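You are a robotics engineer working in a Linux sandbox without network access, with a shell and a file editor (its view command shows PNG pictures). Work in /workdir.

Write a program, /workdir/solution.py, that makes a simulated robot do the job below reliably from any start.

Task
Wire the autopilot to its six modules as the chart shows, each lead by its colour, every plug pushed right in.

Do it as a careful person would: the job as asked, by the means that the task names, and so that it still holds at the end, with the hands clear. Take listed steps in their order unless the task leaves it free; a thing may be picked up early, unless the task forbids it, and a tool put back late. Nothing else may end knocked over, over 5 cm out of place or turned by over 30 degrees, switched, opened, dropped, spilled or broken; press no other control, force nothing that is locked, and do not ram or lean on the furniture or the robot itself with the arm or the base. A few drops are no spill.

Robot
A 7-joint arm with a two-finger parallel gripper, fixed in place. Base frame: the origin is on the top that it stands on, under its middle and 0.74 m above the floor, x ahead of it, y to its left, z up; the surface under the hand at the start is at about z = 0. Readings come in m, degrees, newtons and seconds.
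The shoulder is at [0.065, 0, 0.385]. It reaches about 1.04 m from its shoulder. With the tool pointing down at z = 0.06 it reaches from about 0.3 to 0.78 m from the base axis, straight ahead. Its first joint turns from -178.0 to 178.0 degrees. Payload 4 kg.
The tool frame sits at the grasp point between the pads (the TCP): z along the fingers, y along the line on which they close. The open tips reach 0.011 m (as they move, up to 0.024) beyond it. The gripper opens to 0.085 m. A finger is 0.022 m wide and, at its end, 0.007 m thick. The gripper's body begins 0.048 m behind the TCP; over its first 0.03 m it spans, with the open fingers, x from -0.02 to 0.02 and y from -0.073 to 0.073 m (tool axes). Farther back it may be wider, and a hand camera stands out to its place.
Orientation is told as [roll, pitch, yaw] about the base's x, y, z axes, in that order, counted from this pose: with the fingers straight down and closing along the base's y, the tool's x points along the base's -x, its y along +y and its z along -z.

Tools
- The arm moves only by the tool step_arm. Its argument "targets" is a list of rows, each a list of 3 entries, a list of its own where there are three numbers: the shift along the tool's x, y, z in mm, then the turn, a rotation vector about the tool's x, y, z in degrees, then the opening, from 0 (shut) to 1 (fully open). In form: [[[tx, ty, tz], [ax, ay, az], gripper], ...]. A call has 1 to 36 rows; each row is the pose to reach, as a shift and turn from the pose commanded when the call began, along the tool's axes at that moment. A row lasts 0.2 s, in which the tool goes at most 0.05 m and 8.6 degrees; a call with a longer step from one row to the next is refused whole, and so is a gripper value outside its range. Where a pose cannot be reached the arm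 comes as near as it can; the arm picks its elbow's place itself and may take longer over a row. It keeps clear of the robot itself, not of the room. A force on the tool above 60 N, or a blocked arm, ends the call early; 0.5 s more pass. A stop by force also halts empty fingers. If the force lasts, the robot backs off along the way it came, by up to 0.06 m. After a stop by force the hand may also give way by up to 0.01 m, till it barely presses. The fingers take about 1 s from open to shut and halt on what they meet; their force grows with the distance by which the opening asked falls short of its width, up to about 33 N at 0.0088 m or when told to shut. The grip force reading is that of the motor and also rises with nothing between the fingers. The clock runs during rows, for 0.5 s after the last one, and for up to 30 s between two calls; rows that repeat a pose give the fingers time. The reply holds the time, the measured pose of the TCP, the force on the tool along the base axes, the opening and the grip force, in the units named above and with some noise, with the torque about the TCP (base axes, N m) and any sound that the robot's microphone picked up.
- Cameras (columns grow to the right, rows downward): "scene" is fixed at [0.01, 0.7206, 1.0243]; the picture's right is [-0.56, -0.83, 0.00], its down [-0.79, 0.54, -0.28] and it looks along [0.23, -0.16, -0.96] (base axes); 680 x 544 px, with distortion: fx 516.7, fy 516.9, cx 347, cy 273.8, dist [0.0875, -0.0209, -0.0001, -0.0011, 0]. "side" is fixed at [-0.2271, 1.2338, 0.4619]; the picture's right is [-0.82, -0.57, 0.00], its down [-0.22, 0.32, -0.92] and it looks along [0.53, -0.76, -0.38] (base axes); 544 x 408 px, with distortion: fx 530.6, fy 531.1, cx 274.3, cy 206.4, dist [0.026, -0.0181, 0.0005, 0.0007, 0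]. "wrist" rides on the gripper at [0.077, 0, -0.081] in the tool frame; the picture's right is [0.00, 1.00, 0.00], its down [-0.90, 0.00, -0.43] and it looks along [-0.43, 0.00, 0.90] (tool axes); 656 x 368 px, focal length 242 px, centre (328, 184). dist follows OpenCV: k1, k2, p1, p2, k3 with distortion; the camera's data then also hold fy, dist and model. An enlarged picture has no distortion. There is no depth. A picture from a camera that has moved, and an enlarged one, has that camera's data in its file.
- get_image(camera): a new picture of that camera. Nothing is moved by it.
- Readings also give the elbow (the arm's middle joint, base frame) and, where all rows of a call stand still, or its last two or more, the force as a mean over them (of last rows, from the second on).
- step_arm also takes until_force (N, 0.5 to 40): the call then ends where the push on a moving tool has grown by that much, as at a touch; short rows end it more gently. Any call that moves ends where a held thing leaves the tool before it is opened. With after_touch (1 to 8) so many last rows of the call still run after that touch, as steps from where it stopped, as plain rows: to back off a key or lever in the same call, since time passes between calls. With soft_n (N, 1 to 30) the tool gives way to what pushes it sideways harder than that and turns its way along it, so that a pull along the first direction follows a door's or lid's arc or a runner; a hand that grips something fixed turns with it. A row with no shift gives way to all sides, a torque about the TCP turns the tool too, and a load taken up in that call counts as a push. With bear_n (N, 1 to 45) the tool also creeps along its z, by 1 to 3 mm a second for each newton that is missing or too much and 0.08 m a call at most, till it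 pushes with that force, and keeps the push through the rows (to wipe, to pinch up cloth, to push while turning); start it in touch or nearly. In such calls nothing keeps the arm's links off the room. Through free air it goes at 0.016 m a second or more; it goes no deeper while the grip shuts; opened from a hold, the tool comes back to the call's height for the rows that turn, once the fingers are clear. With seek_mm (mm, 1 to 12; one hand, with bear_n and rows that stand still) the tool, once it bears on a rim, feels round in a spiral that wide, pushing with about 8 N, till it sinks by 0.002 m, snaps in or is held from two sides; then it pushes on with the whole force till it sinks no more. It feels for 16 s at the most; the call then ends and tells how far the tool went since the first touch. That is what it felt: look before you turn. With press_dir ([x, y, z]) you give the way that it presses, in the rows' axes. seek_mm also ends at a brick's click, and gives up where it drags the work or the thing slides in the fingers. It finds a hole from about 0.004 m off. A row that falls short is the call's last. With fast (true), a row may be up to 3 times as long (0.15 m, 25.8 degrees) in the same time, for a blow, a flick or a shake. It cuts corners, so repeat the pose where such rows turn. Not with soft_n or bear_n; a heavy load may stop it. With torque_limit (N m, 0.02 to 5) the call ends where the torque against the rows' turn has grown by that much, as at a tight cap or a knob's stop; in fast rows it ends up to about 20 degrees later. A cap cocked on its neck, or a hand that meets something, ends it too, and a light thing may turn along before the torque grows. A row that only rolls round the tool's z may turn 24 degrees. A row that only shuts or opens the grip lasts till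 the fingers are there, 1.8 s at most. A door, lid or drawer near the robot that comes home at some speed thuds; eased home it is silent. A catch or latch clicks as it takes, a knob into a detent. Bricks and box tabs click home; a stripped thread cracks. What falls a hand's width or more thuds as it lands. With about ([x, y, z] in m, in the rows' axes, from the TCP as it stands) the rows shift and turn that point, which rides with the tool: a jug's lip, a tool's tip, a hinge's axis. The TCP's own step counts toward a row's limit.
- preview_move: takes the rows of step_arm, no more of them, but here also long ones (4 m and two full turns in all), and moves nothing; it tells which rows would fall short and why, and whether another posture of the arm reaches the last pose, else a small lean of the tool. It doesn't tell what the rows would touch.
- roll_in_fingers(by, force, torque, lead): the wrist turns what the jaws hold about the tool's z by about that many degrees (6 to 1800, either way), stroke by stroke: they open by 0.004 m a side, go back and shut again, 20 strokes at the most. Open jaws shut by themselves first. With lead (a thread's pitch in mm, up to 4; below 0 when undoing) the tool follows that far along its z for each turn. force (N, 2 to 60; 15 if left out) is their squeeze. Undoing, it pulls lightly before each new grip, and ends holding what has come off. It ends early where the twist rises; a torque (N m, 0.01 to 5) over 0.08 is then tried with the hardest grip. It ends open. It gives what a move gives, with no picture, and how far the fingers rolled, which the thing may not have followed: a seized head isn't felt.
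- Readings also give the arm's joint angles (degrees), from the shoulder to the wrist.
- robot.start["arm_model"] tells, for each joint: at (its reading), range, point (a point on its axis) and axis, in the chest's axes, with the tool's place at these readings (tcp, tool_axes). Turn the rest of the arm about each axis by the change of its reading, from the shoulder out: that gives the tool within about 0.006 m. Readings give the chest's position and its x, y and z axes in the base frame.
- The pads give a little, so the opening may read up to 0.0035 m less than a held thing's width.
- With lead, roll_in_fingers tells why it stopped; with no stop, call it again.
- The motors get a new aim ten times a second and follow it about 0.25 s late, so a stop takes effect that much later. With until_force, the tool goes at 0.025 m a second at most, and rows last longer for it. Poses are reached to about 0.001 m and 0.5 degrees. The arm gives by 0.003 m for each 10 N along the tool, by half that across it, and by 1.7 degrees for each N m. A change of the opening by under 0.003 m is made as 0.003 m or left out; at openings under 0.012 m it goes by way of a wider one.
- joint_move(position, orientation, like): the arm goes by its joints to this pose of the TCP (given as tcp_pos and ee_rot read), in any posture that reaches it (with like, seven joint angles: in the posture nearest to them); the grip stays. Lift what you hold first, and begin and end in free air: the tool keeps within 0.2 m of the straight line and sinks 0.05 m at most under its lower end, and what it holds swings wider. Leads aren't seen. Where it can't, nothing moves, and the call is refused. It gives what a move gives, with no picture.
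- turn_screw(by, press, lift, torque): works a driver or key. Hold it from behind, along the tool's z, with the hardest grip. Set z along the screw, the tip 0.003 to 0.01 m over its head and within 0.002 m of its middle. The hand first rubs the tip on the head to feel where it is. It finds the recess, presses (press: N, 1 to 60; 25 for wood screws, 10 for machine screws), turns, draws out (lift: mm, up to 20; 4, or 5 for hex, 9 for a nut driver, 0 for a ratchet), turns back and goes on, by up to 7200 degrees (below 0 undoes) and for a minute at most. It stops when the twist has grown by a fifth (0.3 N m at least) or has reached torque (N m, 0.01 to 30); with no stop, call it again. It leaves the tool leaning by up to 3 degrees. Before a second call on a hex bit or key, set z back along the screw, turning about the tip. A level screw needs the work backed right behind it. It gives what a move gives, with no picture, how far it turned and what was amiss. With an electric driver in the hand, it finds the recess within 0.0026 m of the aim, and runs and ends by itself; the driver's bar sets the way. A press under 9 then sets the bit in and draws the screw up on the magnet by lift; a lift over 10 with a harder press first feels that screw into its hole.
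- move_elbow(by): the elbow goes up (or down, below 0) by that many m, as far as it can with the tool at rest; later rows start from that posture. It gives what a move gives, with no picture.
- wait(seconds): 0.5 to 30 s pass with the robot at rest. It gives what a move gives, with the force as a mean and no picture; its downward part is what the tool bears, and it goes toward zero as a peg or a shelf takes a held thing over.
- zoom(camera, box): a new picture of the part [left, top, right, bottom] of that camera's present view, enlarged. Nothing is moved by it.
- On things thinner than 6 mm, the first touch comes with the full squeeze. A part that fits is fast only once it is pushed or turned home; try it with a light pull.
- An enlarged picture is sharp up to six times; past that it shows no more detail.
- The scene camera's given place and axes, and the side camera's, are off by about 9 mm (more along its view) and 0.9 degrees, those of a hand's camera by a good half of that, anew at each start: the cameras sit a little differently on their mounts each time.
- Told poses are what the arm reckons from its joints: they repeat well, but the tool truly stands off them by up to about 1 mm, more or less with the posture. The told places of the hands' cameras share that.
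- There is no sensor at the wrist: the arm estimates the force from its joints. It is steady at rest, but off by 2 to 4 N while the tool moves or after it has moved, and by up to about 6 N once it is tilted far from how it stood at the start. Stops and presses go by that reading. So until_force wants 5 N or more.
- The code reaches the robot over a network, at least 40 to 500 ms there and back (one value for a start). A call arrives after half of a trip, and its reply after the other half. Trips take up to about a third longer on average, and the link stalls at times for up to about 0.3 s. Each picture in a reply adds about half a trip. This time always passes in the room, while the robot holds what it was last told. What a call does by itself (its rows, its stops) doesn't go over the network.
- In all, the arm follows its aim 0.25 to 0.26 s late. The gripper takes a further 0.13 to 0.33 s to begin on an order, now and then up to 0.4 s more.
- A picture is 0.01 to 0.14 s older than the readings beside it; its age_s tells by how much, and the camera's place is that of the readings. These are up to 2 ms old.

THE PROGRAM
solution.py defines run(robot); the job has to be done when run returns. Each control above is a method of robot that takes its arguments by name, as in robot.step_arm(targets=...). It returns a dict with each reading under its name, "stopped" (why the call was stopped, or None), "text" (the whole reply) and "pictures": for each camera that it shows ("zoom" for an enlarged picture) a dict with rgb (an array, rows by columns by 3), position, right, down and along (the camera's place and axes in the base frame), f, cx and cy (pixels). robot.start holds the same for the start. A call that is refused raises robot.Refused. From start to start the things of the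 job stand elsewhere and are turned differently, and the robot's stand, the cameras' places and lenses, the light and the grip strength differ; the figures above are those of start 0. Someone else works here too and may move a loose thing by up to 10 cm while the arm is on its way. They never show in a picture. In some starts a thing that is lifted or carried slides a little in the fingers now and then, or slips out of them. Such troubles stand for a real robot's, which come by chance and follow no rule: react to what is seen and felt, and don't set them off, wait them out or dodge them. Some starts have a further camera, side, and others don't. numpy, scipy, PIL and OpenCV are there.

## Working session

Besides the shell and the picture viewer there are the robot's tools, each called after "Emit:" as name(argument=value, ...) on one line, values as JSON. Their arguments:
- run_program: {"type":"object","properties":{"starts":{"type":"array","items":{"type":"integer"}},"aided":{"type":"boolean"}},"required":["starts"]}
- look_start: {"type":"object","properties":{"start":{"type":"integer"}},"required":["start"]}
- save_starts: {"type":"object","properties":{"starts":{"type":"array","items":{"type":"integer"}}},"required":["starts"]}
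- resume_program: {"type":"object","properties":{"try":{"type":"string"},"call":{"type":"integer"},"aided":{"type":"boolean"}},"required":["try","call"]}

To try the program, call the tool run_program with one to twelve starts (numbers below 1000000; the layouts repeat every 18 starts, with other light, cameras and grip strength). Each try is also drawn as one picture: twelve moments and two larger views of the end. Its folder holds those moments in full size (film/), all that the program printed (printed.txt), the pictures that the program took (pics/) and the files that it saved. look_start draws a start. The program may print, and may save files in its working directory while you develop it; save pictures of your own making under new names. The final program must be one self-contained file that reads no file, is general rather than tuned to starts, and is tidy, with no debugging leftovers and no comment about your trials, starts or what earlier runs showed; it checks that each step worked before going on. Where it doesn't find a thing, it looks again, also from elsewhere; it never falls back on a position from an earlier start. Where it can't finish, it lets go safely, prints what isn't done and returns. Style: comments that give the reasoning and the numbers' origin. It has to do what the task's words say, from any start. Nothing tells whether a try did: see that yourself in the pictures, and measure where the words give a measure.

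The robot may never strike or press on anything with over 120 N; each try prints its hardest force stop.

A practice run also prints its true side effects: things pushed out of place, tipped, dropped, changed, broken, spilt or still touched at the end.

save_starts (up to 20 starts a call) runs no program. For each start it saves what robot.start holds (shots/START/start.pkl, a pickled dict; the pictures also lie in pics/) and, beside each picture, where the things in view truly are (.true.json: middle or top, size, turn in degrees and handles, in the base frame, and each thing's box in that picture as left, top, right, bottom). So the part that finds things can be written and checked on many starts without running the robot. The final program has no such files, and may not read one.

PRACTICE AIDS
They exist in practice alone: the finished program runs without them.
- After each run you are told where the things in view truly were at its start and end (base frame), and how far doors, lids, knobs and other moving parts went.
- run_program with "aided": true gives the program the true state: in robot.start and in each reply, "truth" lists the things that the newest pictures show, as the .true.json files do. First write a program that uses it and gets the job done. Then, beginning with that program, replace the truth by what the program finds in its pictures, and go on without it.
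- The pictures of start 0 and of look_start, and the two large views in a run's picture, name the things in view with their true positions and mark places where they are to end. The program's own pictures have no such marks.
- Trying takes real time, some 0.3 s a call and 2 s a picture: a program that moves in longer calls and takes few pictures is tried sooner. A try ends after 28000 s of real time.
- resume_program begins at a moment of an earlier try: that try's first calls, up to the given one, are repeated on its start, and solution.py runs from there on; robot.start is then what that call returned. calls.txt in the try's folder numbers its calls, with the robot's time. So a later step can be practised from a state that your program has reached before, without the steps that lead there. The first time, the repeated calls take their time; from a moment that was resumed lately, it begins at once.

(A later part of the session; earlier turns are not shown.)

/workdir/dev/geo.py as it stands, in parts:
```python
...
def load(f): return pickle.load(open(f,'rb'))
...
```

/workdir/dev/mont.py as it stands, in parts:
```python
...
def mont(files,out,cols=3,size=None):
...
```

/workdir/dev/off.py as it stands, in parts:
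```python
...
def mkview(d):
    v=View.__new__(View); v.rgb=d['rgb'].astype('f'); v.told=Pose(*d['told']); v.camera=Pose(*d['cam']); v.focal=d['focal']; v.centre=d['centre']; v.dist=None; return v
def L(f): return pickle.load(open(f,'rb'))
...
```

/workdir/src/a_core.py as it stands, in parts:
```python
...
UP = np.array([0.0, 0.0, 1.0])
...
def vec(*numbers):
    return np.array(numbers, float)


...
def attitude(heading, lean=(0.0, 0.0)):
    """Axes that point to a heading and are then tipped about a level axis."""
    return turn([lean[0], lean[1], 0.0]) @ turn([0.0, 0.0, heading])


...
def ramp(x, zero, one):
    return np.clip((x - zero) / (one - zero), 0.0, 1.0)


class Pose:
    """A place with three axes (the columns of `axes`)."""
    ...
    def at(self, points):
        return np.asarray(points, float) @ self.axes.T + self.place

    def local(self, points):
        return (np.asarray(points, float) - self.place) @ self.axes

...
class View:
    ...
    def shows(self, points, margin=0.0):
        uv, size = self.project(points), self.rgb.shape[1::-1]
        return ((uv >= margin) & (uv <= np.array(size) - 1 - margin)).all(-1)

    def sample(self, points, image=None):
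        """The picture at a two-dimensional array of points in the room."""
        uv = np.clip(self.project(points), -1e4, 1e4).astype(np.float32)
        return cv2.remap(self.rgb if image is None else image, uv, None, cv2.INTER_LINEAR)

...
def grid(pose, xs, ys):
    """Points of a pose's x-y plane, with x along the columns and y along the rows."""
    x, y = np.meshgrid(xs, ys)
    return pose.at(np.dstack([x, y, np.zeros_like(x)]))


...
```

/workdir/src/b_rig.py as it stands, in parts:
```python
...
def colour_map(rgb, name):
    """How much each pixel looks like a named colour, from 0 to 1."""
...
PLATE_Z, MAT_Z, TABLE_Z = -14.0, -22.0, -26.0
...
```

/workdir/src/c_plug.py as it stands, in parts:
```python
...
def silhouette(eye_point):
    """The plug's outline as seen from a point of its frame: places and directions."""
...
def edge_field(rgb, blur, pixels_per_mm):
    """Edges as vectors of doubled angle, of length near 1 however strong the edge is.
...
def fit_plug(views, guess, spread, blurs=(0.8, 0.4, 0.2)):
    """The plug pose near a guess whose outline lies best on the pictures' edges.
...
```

```bash
cd /workdir && cat src/b_rig.py src/c_plug.py
```

```text
# ------------------------------------------------------------------ colours

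# Hue (middle, half width) and the saturation from which a colour counts; the
# wooden top has hue 38 and saturation 0.5, so yellow has to be stricter.
HUES = {"red": (0, 16, 0.45), "yellow": (50, 10, 0.6), "green": (125, 32, 0.3),
        "teal": (177, 18, 0.3), "blue": (220, 22, 0.4), "purple": (280, 26, 0.3)}


def hsv(rgb):
    return cv2.split(cv2.cvtColor(np.ascontiguousarray(rgb / 255, np.float32), cv2.COLOR_RGB2HSV))


def colour_map(rgb, name):
    """How much each pixel looks like a named colour, from 0 to 1."""
    hue, saturation, value = hsv(rgb)
    if name == "dark":
        return ramp(value, 0.42, 0.28) * ramp(value, 0.0, 0.02)
    if name == "grey":
        return ramp(saturation, 0.2, 0.1) * ramp(value, 0.3, 0.45)
    middle, half, least = HUES[name]
    return (ramp(np.abs(wrap(hue - middle)), half + 5, half - 3)
            * ramp(saturation, least - 0.08, least + 0.08) * ramp(value, 0.04, 0.1))


# ------------------------------------------------------------------ the rig

# The rig's own dimensions, triangulated from wrist pictures. Its frame: x towards
# the autopilot, y to the left, z = 0 at the height of the sockets.
PLATE_Z, MAT_Z, TABLE_Z = -14.0, -22.0, -26.0
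PORTS = ["TELEM", "RC IN", "CAM", "I2C", "GPS port", "MOTOR"]
MODULES = {"GPS": (45, 1), "MODEM": (-10, 1), "RANGE": (-65, 1),
           "RECEIVER": (45, -1), "ESC": (-10, -1), "CAMERA": (-65, -1)}
# A socket's pose: the middle of its mouth, x pointing in.
SOCKETS = {name: Pose([86.8, 72.6 - 29.04 * k, 0], attitude(0)) for k, name in enumerate(PORTS)}
SOCKETS.update({name: Pose([x, 117.6 * side, 0], attitude(90 * side))
                for name, (x, side) in MODULES.items()})
# What the rig looks like from above: colour, x, y, weight.
RIG_LOOKS = ([("red", 45, -139, 3), ("green", -10, -139, 3), ("dark", -65, -139, 1),
              ("blue", -10, 139, 3), ("teal", -65, 139, 3)]
             + [("dark", 110, y, 0.6) for y in (-75, -38, 0, 38, 75)]
             + [("grey", x, y, 0.3) for x in (-70, -10, 55) for y in (-80, 0, 80)]
             + [("grey", 105, y, 0.5) for y in (-130, 130)])
SOCKET_HEIGHT = 30.0   # over the robot's top; only a first guess, it is measured later


def search_rig(view, middle, half, headings, cell):
    """The best match of the rig's looks in a picture: its pose and a score up to 1."""
    steps = np.arange(-half - 200, half + 200, cell)
    top = view.sample(grid(Pose([*middle[:2], SOCKET_HEIGHT + 12], np.eye(3)), steps, steps))
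    box = int(30 / cell) | 1
    maps = {name: cv2.blur(colour_map(top, name), (box, box)) for name, *_ in RIG_LOOKS}
    rim, best = int(200 / cell), (0.0, None)
    inner = len(steps) - 2 * rim
    for heading in headings:
        axes = attitude(heading)
        score = np.zeros((inner, inner), np.float32)
        for name, x, y, weight in RIG_LOOKS:
            i, j = np.rint((axes @ vec(x, y, 0))[:2] / cell).astype(int) + rim
            score += weight * maps[name][j:j + inner, i:i + inner]
        j, i = np.unravel_index(score.argmax(), score.shape)
        if score[j, i] > best[0]:
            place = [middle[0] + steps[i + rim], middle[1] + steps[j + rim], SOCKET_HEIGHT]
            best = (score[j, i], Pose(place, axes))
    return best[1], best[0] / sum(look[3] for look in RIG_LOOKS)


def find_socket(view, socket, radius):
    """The pixel of a socket's middle, by matching its face seen square on, or None."""
    sight = socket.local(view.camera.place)
    if -sight[0] < 0.25 * np.linalg.norm(sight) or not view.shows(socket.place):
        return None
    cell = 0.2
    # A pale bezel round a grey chamfer of 11.7 x 6.2 mm and a black hole of 10.3 x 4.8 mm.
    xs, ys = np.arange(-42, 43) * cell, np.arange(-27, 28) * cell

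    def box(width, height):
        return np.outer(ramp(height / 2 - np.abs(ys), -cell / 2, cell / 2),
                        ramp(width / 2 - np.abs(xs), -cell / 2, cell / 2))

    pattern = (1 - 0.45 * box(11.7, 6.2) - 0.55 * box(10.3, 4.8)).astype(np.float32)
    face = Pose(socket.place, socket.axes[:, [1, 2, 0]])
    n = int(radius / cell)
    seen = view.sample(grid(face, np.arange(-42 - n, 43 + n) * cell,
                            np.arange(-27 - n, 28 + n) * cell)).mean(2)
    match = cv2.matchTemplate(seen, cv2.GaussianBlur(pattern, (0, 0), 1.0), cv2.TM_CCOEFF_NORMED)
    j, i = np.unravel_index(match.argmax(), match.shape)
    if match[j, i] < 0.92 or not (0 < i < 2 * n and 0 < j < 2 * n):
        return None

    def summit(a, b, c):
        return 0.5 * (a - c) / min(a - 2 * b + c, -1e-9)

    found = face.at([(i - n + summit(*match[j, i - 1:i + 2])) * cell,
                     (j - n + summit(*match[j - 1:j + 2, i])) * cell, 0])
    return view.project(found) if view.shows(face.local(found) * 0 + found, 8) else None


def sightings(view, rig, radius):
    found = {name: find_socket(view, rig * socket, radius) for name, socket in SOCKETS.items()}
    return {name: pixel for name, pixel in found.items() if pixel is not None}


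def misfit(view, points, pixels):
    """How far, in mm, points lie off the rays of their pixels."""
    return ((view.project(points) - pixels) / view.focal * view.camera.local(points)[:, 2:]).ravel()


def adjust(shots, rig, error, height=None):
    """Fit the rig's pose and the camera's mount to sockets seen from several poses.

    Each picture may be shifted a little, as the arm truly stands off its told pose.
    """
    def residuals(x):
        pose = Pose(x[6:9], attitude(x[9]))
        out = [x[:3] / 5.0, x[3:6] / 0.6, (x[6:10] - guess) / [30, 30, 10, 5], x[10:] / 0.25]
        if height is not None:
            out.append([(x[8] - height) / 0.2])
        for k, (view, seen) in enumerate(shots):
            points = pose.at([SOCKETS[name].place for name in seen]) + x[10 + 3 * k:13 + 3 * k]
            out.append(misfit(view.mount(x[:6]), points, np.array(list(seen.values()))) / 0.15)
        return np.concatenate(out)

    guess = vec(*rig.place, rig.heading)
    fit = least_squares(residuals, np.r_[error, guess, np.zeros(3 * len(shots))], loss="soft_l1")
    residuals(fit.x)
    return Pose(fit.x[6:9], attitude(fit.x[9])), fit.x[:6], fit


# ------------------------------------------------------------------ plugs

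# A plug's frame: the middle of its body, x out of the nose, z through the flat side.
BODY = vec(10.0, 7.0, 5.0)      # half sizes; the edges are rounded by 0.8 mm
NOSE = vec(3.5, 4.5, 2.0)
NOSE_TIP = BODY[0] + 2 * NOSE[0]
BOOT_END = -16.0                # the cone from which the cable leaves


def plug_outline(body=BODY, nose=NOSE, round_=0.8, boot=(3.2, 2.0, BOOT_END)):
    """Points on a plug's edges: place, direction, the two faces there, rounding, part."""
    rows, unit = [], np.eye(3)
    for part, middle, half, rounding in ((0, vec(0, 0, 0), body, round_),
                                         (1, vec(body[0] + nose[0], 0, 0), nose, 0.2)):
        for along, (i, j) in enumerate(((1, 2), (0, 2), (0, 1))):
            count = max(2, int(half[along] * 0.8))
            for a in (unit[i], -unit[i]):
                for b in (unit[j], -unit[j]):
                    if part == 1 and a[0] < 0:
                        continue
                    for s in np.linspace(-1, 1, count) * (half[along] - 1.2):
                        place = middle + (a + b) * (half - rounding) + s * unit[along]
                        rows.append([*place, *unit[along], *a, *b, rounding, part])
    slope = (boot[0] - boot[1]) / (-body[0] - boot[2])
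    for x in np.linspace(boot[2] + 0.7, -body[0] - 0.7, 4):
        for side in (1, -1):
            rows.append([x, 0, 0, side, 0, 0, 0, 0, 0, 0, 0, 0, boot[1] + slope * (x - boot[2]), 2])
    rows = np.array(rows)
    return rows[:, 0:3], rows[:, 3:6], rows[:, 6:9], rows[:, 9:12], rows[:, 12], rows[:, 13]


OUTLINE = plug_outline()


def silhouette(eye_point):
    """The plug's outline as seen from a point of its frame: places and directions."""
    place, along, face_a, face_b, rounding, part = OUTLINE
    sight = eye_point - place
    normal = np.cross(along, sight)
    normal /= np.linalg.norm(normal, axis=1, keepdims=True)
    normal[(normal * (face_a + face_b)).sum(1) < 0] *= -1
    rim = ((normal * face_a).sum(1) > -0.02) & ((normal * face_b).sum(1) > -0.02)
    place = place + rounding[:, None] * normal
    # The body hides what lies behind it, and gives no contrast to what lies before it.
    ends = (np.array([-BODY, BODY])[:, None] - place) / (sight + 1e-9)
    enter, leave = ends.min(0).max(1), ends.max(0).min(1)
    covered = (enter < leave) & np.where(part == 1, leave > 0, part == 2)
    keep = rim & ~covered
    return place[keep], along[keep]


def edge_field(rgb, blur, pixels_per_mm):
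    """Edges as vectors of doubled angle, of length near 1 however strong the edge is.

    Logarithms make an edge in the hand's shadow count like one in the light.
    """
    sigma = max(0.7, blur * pixels_per_mm)
    image = cv2.GaussianBlur(np.log(rgb + 15), (0, 0), sigma)
    gx, gy = (cv2.Sobel(image, cv2.CV_32F, *order, ksize=1) * sigma for order in ((1, 0), (0, 1)))
    xx, yy, xy = (gx * gx).sum(2), (gy * gy).sum(2), (gx * gy).sum(2)
    nearby = cv2.dilate(xx + yy, np.ones((int(4 * sigma) | 1,) * 2))
    # The 0.1 is about a step of 7 % in brightness: fainter edges count for less.
    return np.dstack([xx - yy, 2 * xy]) / (nearby + 0.1 ** 2)[..., None]


def edge_support(view, field, places, axes, outline):
    """For many poses at once, the mean edge strength along the plug's outline."""
    points = places[:, None] + np.einsum("nij,mj->nmi", axes, outline[0])
    uv = view.project(points)
    d = view.project(points + np.einsum("nij,mj->nmi", axes, outline[1])) - uv
    edges = cv2.remap(field, np.clip(uv, -1e4, 1e4).astype(np.float32), None, cv2.INTER_LINEAR)
    dx, dy = d[..., 0], d[..., 1]
    across = edges[..., 0] * (dy * dy - dx * dx) - edges[..., 1] * 2 * dx * dy
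    return (across / (dx * dx + dy * dy + 1e-9)).mean(1)


def fit_plug(views, guess, spread, blurs=(0.8, 0.4, 0.2)):
    """The plug pose near a guess whose outline lies best on the pictures' edges.

    `spread` tells how far off the guess may be, in mm along and degrees about its own
    axes. Random poses are drawn and narrowed round the best, on ever sharper edges.
    Returns the pose and its edge support, which is near 0.7 for a plug in clear view.
    """
    random = np.random.default_rng(0)
    spread = np.array(spread, float)
    mean, cover = np.zeros(6), np.eye(6)
    for blur in blurs:
        fields = [edge_field(v.rgb, blur, v.pixels_per_mm(guess.place)) for v in views]
        cover = cover + np.diag(np.minimum(vec(1, 1, 1, 4, 4, 4) * blur / spread, 1) ** 2) / 4
        for _ in range(6):
            pose = guess * Pose(mean[:3] * spread[:3], turn(mean[3:] * spread[3:]))
            draws = random.multivariate_normal(mean, cover, 500)
            draws[0] = mean
            places = guess.at(draws[:, :3] * spread[:3])
            axes = guess.axes @ turn(draws[:, 3:] * spread[3:])
            support = np.mean([edge_support(v, f, places, axes, silhouette(pose.local(v.camera.place)))
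                               for v, f in zip(views, fields)], 0)
            # A slight pull to the guess decides whatever the pictures leave open.
            best = draws[np.argsort(0.01 * (draws ** 2).sum(1) - support)[:50]]
            mean, cover = best.mean(0), 0.8 * np.cov(best.T) + 0.2 * cover
    return guess * Pose(mean[:3] * spread[:3], turn(mean[3:] * spread[3:])), float(support[0])
```

```bash
cd /workdir && cat dev/dbg.py dev/off.py dev/mont.py dev/e5.py
```

```text
import pickle as _pk
_LOG=[]
def dump(name,**k):
    _pk.dump(k,open(name+'.pkl','wb'))
def vd(view):
    return dict(rgb=view.rgb.astype(np.uint8),told=(view.told.place,view.told.axes),cam=(view.camera.place,view.camera.axes),focal=view.focal,centre=view.centre)
np.set_printoptions(precision=2,suppress=True,linewidth=200)
import pickle,json,time,sys,glob
sys.path.insert(0,'/workdir/dev'); from mont import mont
exec(''.join(open(f).read() for f in sorted(glob.glob('/workdir/src/[a-z]_*.py'))))
np.set_printoptions(precision=2,suppress=True,linewidth=200)
def mkview(d):
    v=View.__new__(View); v.rgb=d['rgb'].astype('f'); v.told=Pose(*d['told']); v.camera=Pose(*d['cam']); v.focal=d['focal']; v.centre=d['centre']; v.dist=None; return v
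def L(f): return pickle.load(open(f,'rb'))
def draw(v,pose,gamma=1,col=(255,0,255),im=None):
    if im is None: im=np.ascontiguousarray((255*(v.rgb[:,:,::-1]/255)**gamma).astype('u1'))
    for p in v.project(pose.at(silhouette(pose.local(v.camera.place))[0])): cv2.circle(im,tuple(int(round(x*16)) for x in p),20,col,-1,cv2.LINE_AA,4)
    return im
def pr(p): return np.r_[p.place,Rotation.from_matrix(p.axes).as_rotvec(degrees=True)]
import sys,glob,cv2,numpy as np,os
def mont(files,out,cols=3,size=None):
    ims=[]
    for f in files:
        im=cv2.imread(f) if isinstance(f,str) else f
        if size: im=cv2.resize(im,size,interpolation=cv2.INTER_AREA)
        if isinstance(f,str): cv2.putText(im,os.path.basename(f)[:-4],(4,16),0,.55,(255,0,255),2)
        ims.append(im)
    H=max(i.shape[0] for i in ims);W=max(i.shape[1] for i in ims)
    rows=(len(ims)+cols-1)//cols
    M=np.zeros((rows*H,cols*W,3),np.uint8)
    for k,im in enumerate(ims):
        r,c=divmod(k,cols); M[r*H:r*H+im.shape[0],c*W:c*W+im.shape[1]]=im
    cv2.imwrite(out,M)
if __name__=='__main__':
    mont(sys.argv[3:],sys.argv[1],int(sys.argv[2]))
def run(robot):
    arm=Arm(robot); eye=Eye(robot,arm)
    rig,sc=search_rig(View(robot.start['pictures']['scene']),vec(300,0,0),800,np.arange(0,360,3),5.0)
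    here=arm.pose
    arm.go(here.raised(max(0,340-here.place[2])),Pose(rig.at([10,0,310]),rig.axes),rig.shifted(10,0,200))
    v=eye.look()
    rig,sc=search_rig(v,rig.place,60,rig.heading+np.arange(-8,8.1,1),2.0)
    print('coarse',rig.place,rig.heading,sc)
    shots=[]
    def shot(x,y,z,h,pitch,at,across,radius):
        nonlocal rig
        pose=rig*Pose([x,y,z],attitude(h)@turn([0,pitch,0]))
        arm.go(pose)
        v=eye.zoom(rig.at(at),across)
        seen=sightings(v,rig,radius)
        if seen: shots.append((v,seen))
        rig,eye.error,fit=adjust(shots,rig,eye.error)
        print(list(seen),rig.place,round(rig.heading,2),eye.error,round(fit.cost,1),arm.reading['joint angles'],arm.reading['time_s'])
    shot(70,0,75,0,0,[87,0,0],220,12)
    shot(30,0,45,0,-25,[87,0,0],200,5)
    shot(-10,-100,70,-90,0,[-10,-117,0],180,12)
    shot(-10,-60,50,-90,-25,[-10,-117,0],180,5)
    shot(-10,100,85,90,0,[-10,117,0],180,8)
    shot(-10,60,50,90,-25,[-10,117,0],180,5)
    arm.go(rig*Pose([-10,0,30],attitude(90)),opening=20)
    arm.go(rig*Pose([-10,0,30],attitude(90)).raised(-14))
    arm.move(rig*Pose([-10,0,0],attitude(90)),pace=1.0,until_force=5)
    print('touch',arm.pose.place[2]-TIP,arm.force,arm.reading['stopped'],arm.reading['time_s'])
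    arm.go(rig*Pose([-10,0,150],attitude(90)),opening=85)
    k=0
    for y in (215,-215,-267,267,320,-320):
        cands=[(rig*Pose([116,y,-17],attitude(0))),(rig*Pose([-116,y,-17],attitude(180)))]
        def cost(c):
            r=np.hypot(*(c.place-arm.shoulder)[:2]); return max(0,r-700)+max(0,350-r)*3
        c=min(cands,key=cost)
        arm.go(arm.pose.raised(max(0,170-arm.pose.place[2])))
        for j,(dx,dy,dz) in enumerate([(60,0,100),(10,55,60),(10,-55,60)]):
            if j==0:
                p=arm.within_reach(c.at([dx,dy,dz]),c.heading); arm.go(arm.within_reach(c.at([dx,dy,150]),c.heading),p)
                v=eye.zoom(c.place,260)
            else:
                p=arm.within_reach(c.at([dx,dy,dz]),c.heading); arm.go(p)
                v=eye.zoom(c.place,80)
            print(y,j,round(p.tilt,1),arm.pose.place-p.place,arm.reading['joint angles'],arm.reading['time_s'])
            dump(f'p{k:02d}',view=vd(v),c=(c.place,c.axes),rig=(rig.place,rig.axes),y=y,j=j); k+=1
    arm.go(arm.within_reach(arm.pose.place+[0,0,100],arm.pose.heading),rig.shifted(10,0,250))
    dump('over',view=vd(eye.look()),rig=(rig.place,rig.axes))
```

```bash
cd /workdir && ls runs/006_start0 runs/006_start0/pics runs/006_start0/film runs/005_start4 runs/005_start4/pics; cat runs/006_start0/printed.txt | head -60; cat dev/e3.py dev/e4.py; python3 -c "
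import pickle
s=pickle.load(open('shots/0/start.pkl','rb'))
print(s['text']); print(s['arm_model']); print(s.keys())"
```

```text
runs/005_start4:
calls.txt
film
film.png
g13.pkl
g14.pkl
pics
printed.txt
solution.py

runs/005_start4/pics:
035_zoom.json
035_zoom.png
049_zoom.json
049_zoom.png
051_zoom.json
051_zoom.png

runs/006_start0:
calls.txt
film
film.png
over.pkl
p00.pkl
p01.pkl
p02.pkl
p03.pkl
p04.pkl
p05.pkl
p06.pkl
p07.pkl
p08.pkl
p09.pkl
p10.pkl
p11.pkl
p12.pkl
p13.pkl
p14.pkl
p15.pkl
p16.pkl
p17.pkl
pics
printed.txt
solution.py

runs/006_start0/film:
00_0s.png
01_5s.png
02_17s.png
03_23s.png
04_28s.png
05_41s.png
06_47s.png
07_59s.png
08_64s.png
09_70s.png
10_85s.png
11_89s.png

runs/006_start0/pics:
000_scene.json
000_scene.png
000_side.json
000_side.png
000_wrist.json
000_wrist.png
002_wrist.json
002_wrist.png
005_zoom.json
005_zoom.png
007_zoom.json
007_zoom.png
010_zoom.json
010_zoom.png
012_zoom.json
012_zoom.png
016_zoom.json
016_zoom.png
018_zoom.json
018_zoom.png
027_zoom.json
027_zoom.png
029_zoom.json
029_zoom.png
032_zoom.json
032_zoom.png
037_zoom.json
037_zoom.png
039_zoom.json
039_zoom.png
041_zoom.json
041_zoom.png
045_zoom.json
045_zoom.png
047_zoom.json
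047_zoom.png
049_zoom.json
049_zoom.png
055_zoom.json
055_zoom.png
057_zoom.json
057_zoom.png
060_zoom.json
060_zoom.png
063_zoom.json
063_zoom.png
066_zoom.json
066_zoom.png
068_zoom.json
068_zoom.png
073_zoom.json
073_zoom.png
075_zoom.json
075_zoom.png
078_zoom.json
078_zoom.png
080_wrist.json
080_wrist.png
coarse [285. 508.  30.] 0.0 0.7098578
['TELEM', 'RC IN', 'CAM', 'I2C', 'GPS port', 'MOTOR'] [286.08 508.79  32.86] 2.02 [-0.02 -0.32  0.61  0.02  0.07  0.07] 0.2 [56.0, 56.5, -7.3, 74.5, 8.0, 49.5, 114.8] 5.2
['TELEM', 'RC IN', 'CAM', 'I2C', 'GPS port', 'MOTOR'] [283.41 508.49  29.24] 1.91 [-0.34 -3.74  2.72  0.19  0.06  0.16] 1.6 [85.7, 56.5, 16.5, 91.0, 21.8, 28.9, 85.8] 7.0
['RECEIVER', 'ESC', 'CAMERA'] [282.92 508.84  29.01] 1.94 [-0.04 -4.66  2.7   0.07  0.09  0.15] 1.8 [71.8, 46.0, 14.8, 104.2, -19.9, 32.2, 47.6] 10.2
['RECEIVER', 'ESC', 'CAMERA'] [282.87 508.7   29.41] 1.89 [-0.18 -4.42  2.33  0.08  0.07  0.2 ] 2.2 [80.7, 65.9, 23.2, 67.2, -10.9, 72.8, 31.0] 12.0
['GPS', 'MODEM', 'RANGE'] [283.09 508.72  29.53] 1.84 [-0.   -4.48  2.38  0.    0.06  0.24] 3.4 [91.7, 70.7, 56.0, 59.4, -54.9, 73.5, -131.5] 18.3
['GPS', 'MODEM', 'RANGE'] [283.15 508.85  30.07] 1.9 [ 0.06 -4.15  1.95  0.03  0.09  0.19] 5.0 [83.0, 56.7, 30.7, 99.3, -88.7, 34.0, -78.3] 20.3
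touch 17.099999999999994 [-2.1  0.7  3.6] stopped in row 9: the force on the tool changed by as much as was asked; the commanded pose now lies on the row's line, as far along as the tool got 25.4
215 0 0.0 [0.07 0.69 0.33] [92.5, 78.0, 34.0, 23.8, -33.6, 82.3, -77.3] 31.6
215 1 0.0 [-0.72 -0.39  0.33] [93.8, 71.8, 34.2, 50.1, -36.0, 66.3, -63.6] 33.1
215 2 10.0 [ 1.01 -0.63 -1.27] [88.3, 83.2, 34.8, 19.6, -36.1, 70.8, -75.2] 34.8
-215 0 0.0 [0.64 0.62 0.43] [29.1, 48.4, -11.6, 93.8, 13.5, 39.2, 134.6] 42.6
-215 1 0.0 [-0.37 -0.8  -1.07] [38.7, 52.3, -9.7, 95.5, 14.0, 33.4, 125.4] 44.1
-215 2 0.0 [0.3  0.54 2.03] [27.9, 47.4, -8.9, 109.4, 15.8, 24.2, 133.5] 45.6
-267 0 0.0 [-0.48  0.09 -0.87] [23.4, 46.2, -12.0, 99.9, 15.1, 35.5, 137.7] 48.6
-267 1 0.0 [-0.29 -0.43  0.03] [33.8, 49.8, -9.6, 102.5, 15.7, 29.0, 128.0] 50.1
-267 2 0.0 [ 0.58 -0.49 -0.17] [21.2, 46.4, -9.2, 114.3, 18.9, 20.5, 136.5] 51.6
267 0 8.5 [-0.71 -0.68  1.03] [92.3, 79.5, 35.9, 20.5, -36.6, 75.2, -78.1] 61.1
267 1 0.0 [-0.8   0.04  0.43] [88.5, 81.5, 34.9, 23.1, -35.4, 79.5, -73.4] 62.7
267 2 20.0 [-0.17  0.2   0.23] [88.3, 84.6, 33.7, 18.2, -36.7, 60.7, -75.3] 64.3
320 0 18.5 [ 0.54  0.35 -1.27] [92.7, 80.8, 36.4, 20.3, -38.5, 64.1, -78.3] 67.3
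320 1 9.0 [-1.15  0.87  0.73] [87.7, 84.0, 35.7, 16.8, -36.9, 73.7, -75.6] 69.5
320 2 31.0 [-1.31 -0.47  0.83] [89.2, 85.9, 33.4, 19.9, -39.0, 46.8, -73.6] 71.1
-320 0 0.0 [-2.03 -1.14 -1.97] [9.0, 46.9, -24.8, 104.7, 31.6, 35.6, 128.5] 81.2
-320 1 0.0 [-0.64 -0.76  0.23] [20.9, 49.6, -20.2, 108.7, 34.1, 27.7, 116.9] 82.6
-320 2 0.0 [0.52 0.88 0.03] [8.8, 46.6, -16.9, 117.8, 36.5, 20.6, 126.8] 85.0
def run(robot):
    a=Arm(robot)
    O=np.array([0.3,0.4,0])
    def P(x,y,z): return O+np.array([x,y,z])/1000
    a.go([0.3,0.2,0.35],Rof([0,0,0]))
    a.go(P(80,240,100),g=0.35)
    a.go(P(80,240,45),hold=3)
    a.go(P(80,240,20),until_force=5,step=0.002); print(a.last['text'])
    a.go(P(80,240,60))
    a.go(P(112,215.4,60),hold=2)
    a.go(P(112,215.4,34.5),hold=2,step=0.01)
    a.zoom('g0',[273,190,383,252])
    a.go(g=0); print(a.last['text'])
    a.zoom('g1',[273,190,383,252])
    a.go(P(100,215,100))
    a.zoom('g2',[273,190,383,252])
    a.pic('g3','side')
    a.go(P(0,215,200))
    a.pic('g4','side')
    a.go(P(-60,215,280))
    a.pic('g5','side')
    a.pic('g5w')
    a.go(P(-100,15,280))
    a.pic('g6','side')
    a.go(P(-90,15,240),step=0.01)
    a.pic('g7','side')
    a.go(P(-20,15,160),step=0.015)
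    a.pic('g8','side')
    a.go(P(55,15,51.4),step=0.015,hold=2)
    a.pic('g9','side')
    a.zoom('g10',[273,200,383,262])
    a.go(P(63,15,51.4),step=0.004,hold=3)
    a.zoom('g11',[273,200,383,262])
    for x in np.arange(64,78,1.):
        a.go(P(x,15,51.4),hold=2); print(a.last['text'].split('chest axes')[1][55:])
        if abs(a.last['contact_force'][0])>22: break
    a.zoom('g12',[273,200,383,262])
    a.go(g=0.24)
    a.go(a.p+[0,0,0.05])
    a.zoom('g13',[273,170,383,232])
    a.go(P(-50,15,150))
    a.pic('g14'); a.pic('g15','scene'); a.pic('g16','side')
def short(t): return ' | '.join(l for l in t.split('\n') if not l.startswith(('chest','elbow','joint','finger')))
def run(robot):
    a=Arm(robot)
    O=np.array([0.3,0.4,0])
    def P(x,y,z): return O+np.array([x,y,z])/1000
    a.p=P(63,15,51.4); a.R=Rof([0,0,0]); a.g=0
    for n in (8,12,16,20,24,28):
        r=robot.step_arm(targets=[[[0,0,0],[0,0,0],0]]*10,bear_n=n,press_dir=[-1,0,0]); print(n,short(r['text']),[k for k in r])
        if 'click' in r['text']: break
    a.last=r; a.sync()
    a.go(g=0.24); print(short(a.last['text']))
    a.go(hold=3); print(short(a.last['text']))
    a.go(a.p+[0,0,0.05])
    a.zoom('g13',[273,170,383,232])
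    a.go(a.p+[0.03,0,0.02])
    a.zoom('g14',[273,140,383,202])
time_s: 0.0
tcp_pos: [0.0409, 0.4449, 0.2819]
ee_rot: [0.0, 0.0, 0.0]
contact_force: [0.0, 0.0, 0.0]
wrist_torque: [0.0, 0.0, 0.0]
grip_width: 0.0853
finger_force: 0.0
joint angles: [85.1, 26.3, -10.4, 97.3, 5.5, 56.9, 82.6]
elbow: [0.081, 0.1841, 0.763]
chest position: [-0.0001, -0.0, 0.3849]
chest axes: [[1.0, 0.0, 0.0], [0.0, 1.0, 0.0], [0.0, 0.0, 1.0]]
{'at': [85.08, 26.31, -10.39, 97.26, 5.5, 56.9, 82.56], 'range': [[-175.0, 175.0], [-126.0, 126.0], [-175.0, 175.0], [2.0, 145.0], [-175.0, 175.0], [-117.0, 117.0], [-175.0, 175.0]], 'point': [[0.06, 0.0, -0.1283], [0.0654, -0.0005, 0.0], [0.0797, 0.0919, 0.1886], [0.0814, 0.1843, 0.3777], [0.0525, 0.357, 0.2645], [0.0409, 0.445, 0.2067], [0.0408, 0.4451, 0.0393]], 'axis': [[0.0, 0.0, 1.0], [-0.9963, 0.0857, 0.0], [-0.038, -0.4415, -0.8964], [-0.9938, -0.0767, 0.0799], [0.108, -0.831, 0.5457], [-0.9916, -0.1292, -0.0004], [-0.0003, -0.0005, 1.0]], 'slides': [False, False, False, False, False, False, False], 'tcp': [0.0408, 0.4452, -0.1028], 'tool_axes': [[-1.0, 0.0004, -0.0003], [0.0004, 1.0, 0.0005], [0.0003, 0.0005, -1.0]]}
dict_keys(['stopped', 'text', 'time_s', 'tcp_pos', 'ee_rot', 'contact_force', 'wrist_torque', 'grip_width', 'finger_force', 'joint angles', 'elbow', 'chest position', 'chest axes', 'pictures', 'arm_model'])
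```

View /workdir/start0/pics/000_scene.png

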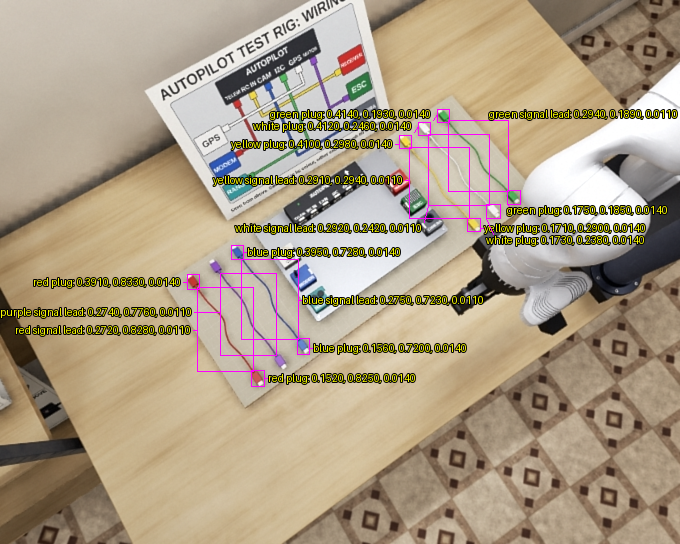

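View /workdir/start0/pics/000_side.png

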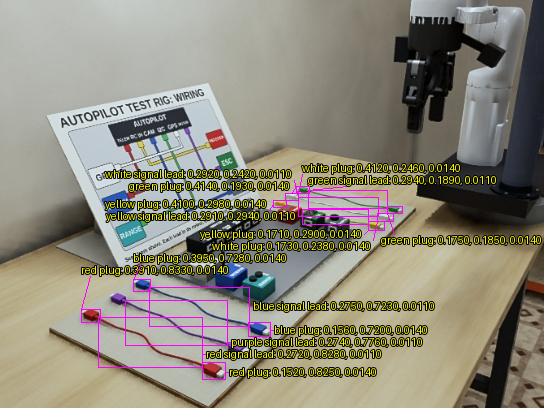

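```bash
cd /workdir && python3 - <<'E'
exec(open('dev/off.py').read())
ims=[]
for s in (0,8,6):
    d=L(f'runs/006_start{s}/over.pkl'); ims.append(d['view']['rgb'][:,:,::-1].copy())
    for k in (0,6):
        d=L(f'runs/006_start{s}/p{k:02d}.pkl'); ims.append(d['view']['rgb'][:,:,::-1].copy())
mont(ims,'tmp/m.png',3)
E
```

```text
(no output)
```

View /workdir/tmp/m.png

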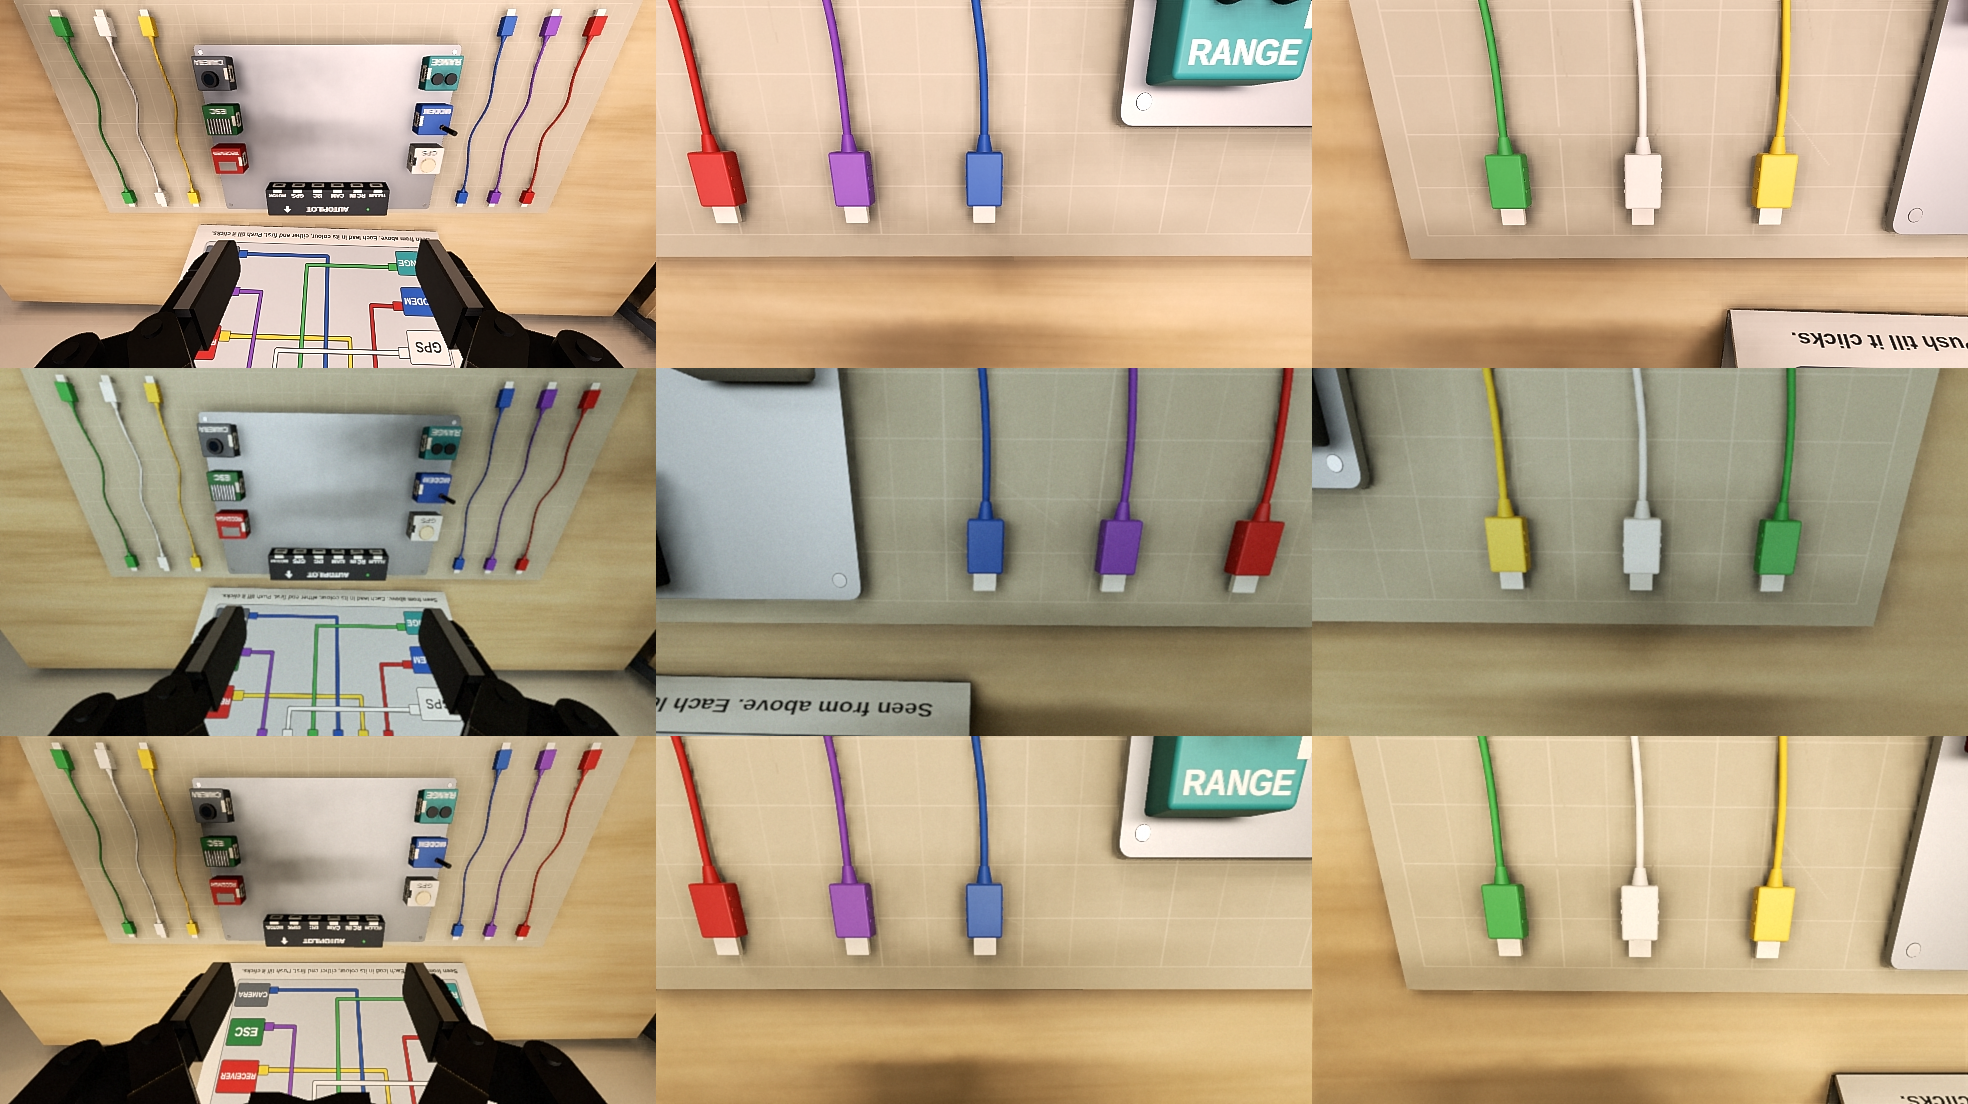

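```bash
cd /workdir && python3 - <<'E'
import re
s=open('src/b_rig.py').read()
s=s.replace('''    if name == "grey":
''','''    if name == "white":
        return ramp(saturation, 0.36, 0.26) * ramp(value, 0.15, 0.3)
    if name == "grey":
''')
s=s.replace("PLATE_Z, MAT_Z, TABLE_Z = -14.0, -22.0, -26.0","PLATE_Z, MAT_Z, TABLE_Z = -13.5, -21.8, -27.8")
s=s.replace("view.shows(face.local(found) * 0 + found, 8)","view.shows(found, 8)")
s=s.replace("fit.x[:6], fit\n","fit.x[:6]\n")
open('src/b_rig.py','w').write(s)
E
cat > src/d_spot.py <<'E'


def top_face_pattern(heading, cell):
    """The edge field that a plug's top face, nose and boot would give, as two filters."""
    place, along, face_a, face_b, rounding, part = OUTLINE
    n = int(20 / cell)
    pattern = np.zeros((2 * n + 1, 2 * n + 1, 2), np.float32)
    axes = attitude(heading)
    points, directions = silhouette(vec(0, 0, 1e4))
    for point, (dx, dy, _) in zip(points @ axes.T, directions @ axes.T):
        i, j = np.rint(point[:2] / cell).astype(int) + n
        pattern[j, i] += [dy * dy - dx * dx, -2 * dx * dy]
    return pattern / len(points)


def spot_plugs(view, colour, middle, half, free, count=5):
    """Plugs of a colour that lie within `half` mm of a point: (score, pose), best first.

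    `free` tells for points of the room whether a loose plug can lie there.
    """
    cell = 1.0
    steps = np.arange(-half, half, cell)
    points = grid(Pose(middle + BODY[2] * UP, np.eye(3)), steps, steps)
    top = view.sample(points)
    field = edge_field(top, 1.3, 1 / cell)
    headings = np.arange(0, 360, 10)
    shapes = np.array([sum(cv2.filter2D(field[..., k], -1, top_face_pattern(heading, cell)[..., k])
                           for k in (0, 1)) for heading in headings])
    score = (shapes.max(0) * cv2.erode(cv2.blur(colour_map(top, colour), (5, 5)), np.ones((5, 5)))
             * view.shows(points, 10) * free(points))
    found = []
    for _ in range(count):
        j, i = np.unravel_index(score.argmax(), score.shape)
        if score[j, i] < 0.15:
            break
        place, heading = points[j, i] - BODY[2] * UP, headings[shapes[:, j, i].argmax()]
        fits = [fit_plug([view], Pose(place, attitude(heading + about)), [2, 2, 1, 4, 4, 8], (1.2, 0.6))
                for about in (0, 180)]
        found.append((score[j, i], fits))
        cv2.circle(score, (int(i), int(j)), int(14 / cell), 0.0, -1)
    return found
E
cat > tmp/t1.py <<'E'
exec(open('dev/off.py').read())
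for s in (0,8,6):
    d=L(f'runs/006_start{s}/over.pkl'); v=mkview(d['view']); rig=Pose(*d['rig'])
    def free(p):
        q=rig.local(p); x,y=q[...,0],np.abs(q[...,1])
        return ~(((x>82)&(x<140)&(y<96))|((x>-90)&(x<70)&(y>112)&(y<168))|((x>165)&(y<220)))
    for c in ('red','yellow','green','blue','purple','white'):
        t=time.time()
        f=spot_plugs(v,c,rig.at([0,0,-17]),430,free)
        print(s,c,round(time.time()-t,1))
        for sc,fits in f: print('    ',round(float(sc),2),[(rig.local(p.place).round().tolist(),round(p.heading-rig.heading),round(su,2)) for p,su in fits])
E
python3 tmp/t1.py
```

```text
0 red 3.5
     0.44 [([-115.0, 319.0, -17.0], -181, 0.48), ([-115.0, 318.0, -17.0], 0, 0.37)]
     0.33 [([116.0, 319.0, -17.0], 1, 0.46), ([116.0, 319.0, -17.0], -181, 0.36)]
0 yellow 2.7
     0.43 [([-116.0, -215.0, -17.0], 177, 0.41), ([-116.0, -215.0, -17.0], -4, 0.33)]
     0.33 [([116.0, -216.0, -17.0], -179, 0.31), ([116.0, -216.0, -17.0], 4, 0.38)]
0 green 2.8
     0.43 [([-116.0, -320.0, -17.0], -180, 0.5), ([-116.0, -320.0, -17.0], 0, 0.39)]
     0.36 [([115.0, -321.0, -17.0], 1, 0.44), ([115.0, -321.0, -17.0], -177, 0.33)]
0 blue 3.2
     0.44 [([-116.0, 214.0, -17.0], -181, 0.49), ([-116.0, 214.0, -17.0], 0, 0.39)]
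     0.37 [([115.0, 214.0, -17.0], -1, 0.46), ([116.0, 214.0, -17.0], 178, 0.33)]
0 purple 2.8
     0.46 [([-116.0, 266.0, -17.0], -181, 0.45), ([-116.0, 266.0, -17.0], 0, 0.37)]
     0.36 [([115.0, 266.0, -17.0], -1, 0.44), ([116.0, 266.0, -17.0], -181, 0.34)]
0 white 3.5
     0.38 [([-116.0, -267.0, -17.0], 178, 0.41), ([-116.0, -267.0, -17.0], -5, 0.25)]
     0.37 [([116.0, -267.0, -17.0], 1, 0.21), ([117.0, -267.0, -17.0], 172, 0.17)]
     0.32 [([246.0, -253.0, -17.0], -35, 0.3), ([246.0, -253.0, -17.0], 144, 0.26)]
     0.23 [([-89.0, -154.0, -17.0], -94, 0.33), ([-89.0, -154.0, -17.0], 94, 0.35)]
     0.23 [([126.0, -108.0, -17.0], 6, 0.22), ([126.0, -107.0, -17.0], 176, 0.16)]
8 red 2.7
     0.45 [([-119.0, 321.0, -17.0], -178, 0.39), ([-119.0, 321.0, -17.0], 3, 0.29)]
     0.38 [([112.0, 318.0, -17.0], -1, 0.35), ([112.0, 318.0, -17.0], -185, 0.25)]
8 yellow 2.7
     0.34 [([-118.0, -217.0, -17.0], -179, 0.4), ([-118.0, -216.0, -17.0], -3, 0.29)]
     0.31 [([111.0, -214.0, -17.0], -5, 0.32), ([112.0, -215.0, -17.0], -178, 0.25)]
8 green 2.8
     0.45 [([-118.0, -322.0, -17.0], -179, 0.42), ([-118.0, -322.0, -17.0], -2, 0.32)]
     0.4 [([112.0, -319.0, -17.0], 1, 0.38), ([112.0, -319.0, -17.0], -177, 0.3)]
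8 blue 3.3
     0.45 [([-119.0, 216.0, -17.0], -180, 0.44), ([-119.0, 216.0, -17.0], 4, 0.33)]
     0.33 [([112.0, 214.0, -17.0], -1, 0.39), ([112.0, 214.0, -17.0], -183, 0.28)]
8 purple 2.9
     0.45 [([-119.0, 268.0, -17.0], -180, 0.43), ([-119.0, 268.0, -17.0], 3, 0.32)]
     0.39 [([112.0, 266.0, -17.0], 2, 0.4), ([112.0, 266.0, -17.0], -183, 0.29)]
8 white 4.2
     0.4 [([114.0, -267.0, -17.0], -4, 0.3), ([114.0, -266.0, -17.0], -190, 0.24)]
     0.39 [([-119.0, -269.0, -17.0], -179, 0.32), ([-118.0, -269.0, -17.0], -3, 0.21)]
     0.31 [([243.0, -235.0, -17.0], -217, 0.34), ([244.0, -235.0, -17.0], -36, 0.41)]
     0.27 [([-91.0, -150.0, -17.0], -91, 0.36), ([-91.0, -146.0, -17.0], 93, 0.34)]
     0.25 [([113.0, -252.0, -17.0], 3, 0.11), ([111.0, -252.0, -17.0], -182, 0.08)]
6 red 2.8
     0.45 [([-117.0, 320.0, -17.0], 181, 0.44), ([-117.0, 320.0, -17.0], 4, 0.29)]
     0.43 [([113.0, 319.0, -17.0], -2, 0.38), ([114.0, 319.0, -17.0], 174, 0.27)]
6 yellow 2.7
     0.41 [([-117.0, -216.0, -17.0], 179, 0.4), ([-117.0, -216.0, -17.0], -4, 0.32)]
     0.32 [([114.0, -216.0, -17.0], 0, 0.35), ([114.0, -215.0, -17.0], 182, 0.28)]
6 green 3.3
     0.47 [([-117.0, -320.0, -17.0], 179, 0.46), ([-117.0, -320.0, -17.0], -2, 0.33)]
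     0.4 [([114.0, -320.0, -17.0], 3, 0.35), ([114.0, -320.0, -17.0], 185, 0.28)]
6 blue 3.5
     0.43 [([-117.0, 215.0, -17.0], 180, 0.44), ([-117.0, 215.0, -17.0], 3, 0.36)]
     0.33 [([114.0, 214.0, -17.0], 1, 0.45), ([114.0, 214.0, -17.0], 178, 0.31)]
6 purple 2.7
     0.45 [([-117.0, 267.0, -17.0], 180, 0.42), ([-117.0, 267.0, -17.0], 1, 0.36)]
     0.4 [([114.0, 266.0, -17.0], 1, 0.42), ([114.0, 266.0, -17.0], 177, 0.33)]
6 white 3.4
     0.4 [([-117.0, -268.0, -17.0], 181, 0.38), ([-118.0, -268.0, -17.0], -5, 0.2)]
     0.39 [([116.0, -267.0, -17.0], -2, 0.28), ([117.0, -267.0, -17.0], 169, 0.21)]
     0.33 [([-90.0, -148.0, -17.0], -91, 0.43), ([-91.0, -145.0, -17.0], 92, 0.44)]
     0.33 [([-91.0, 143.0, -17.0], -91, 0.44), ([-91.0, 144.0, -17.0], 90, 0.5)]
     0.3 [([244.0, 240.0, -17.0], 215, 0.41), ([242.0, 238.0, -17.0], 32, 0.47)]
```

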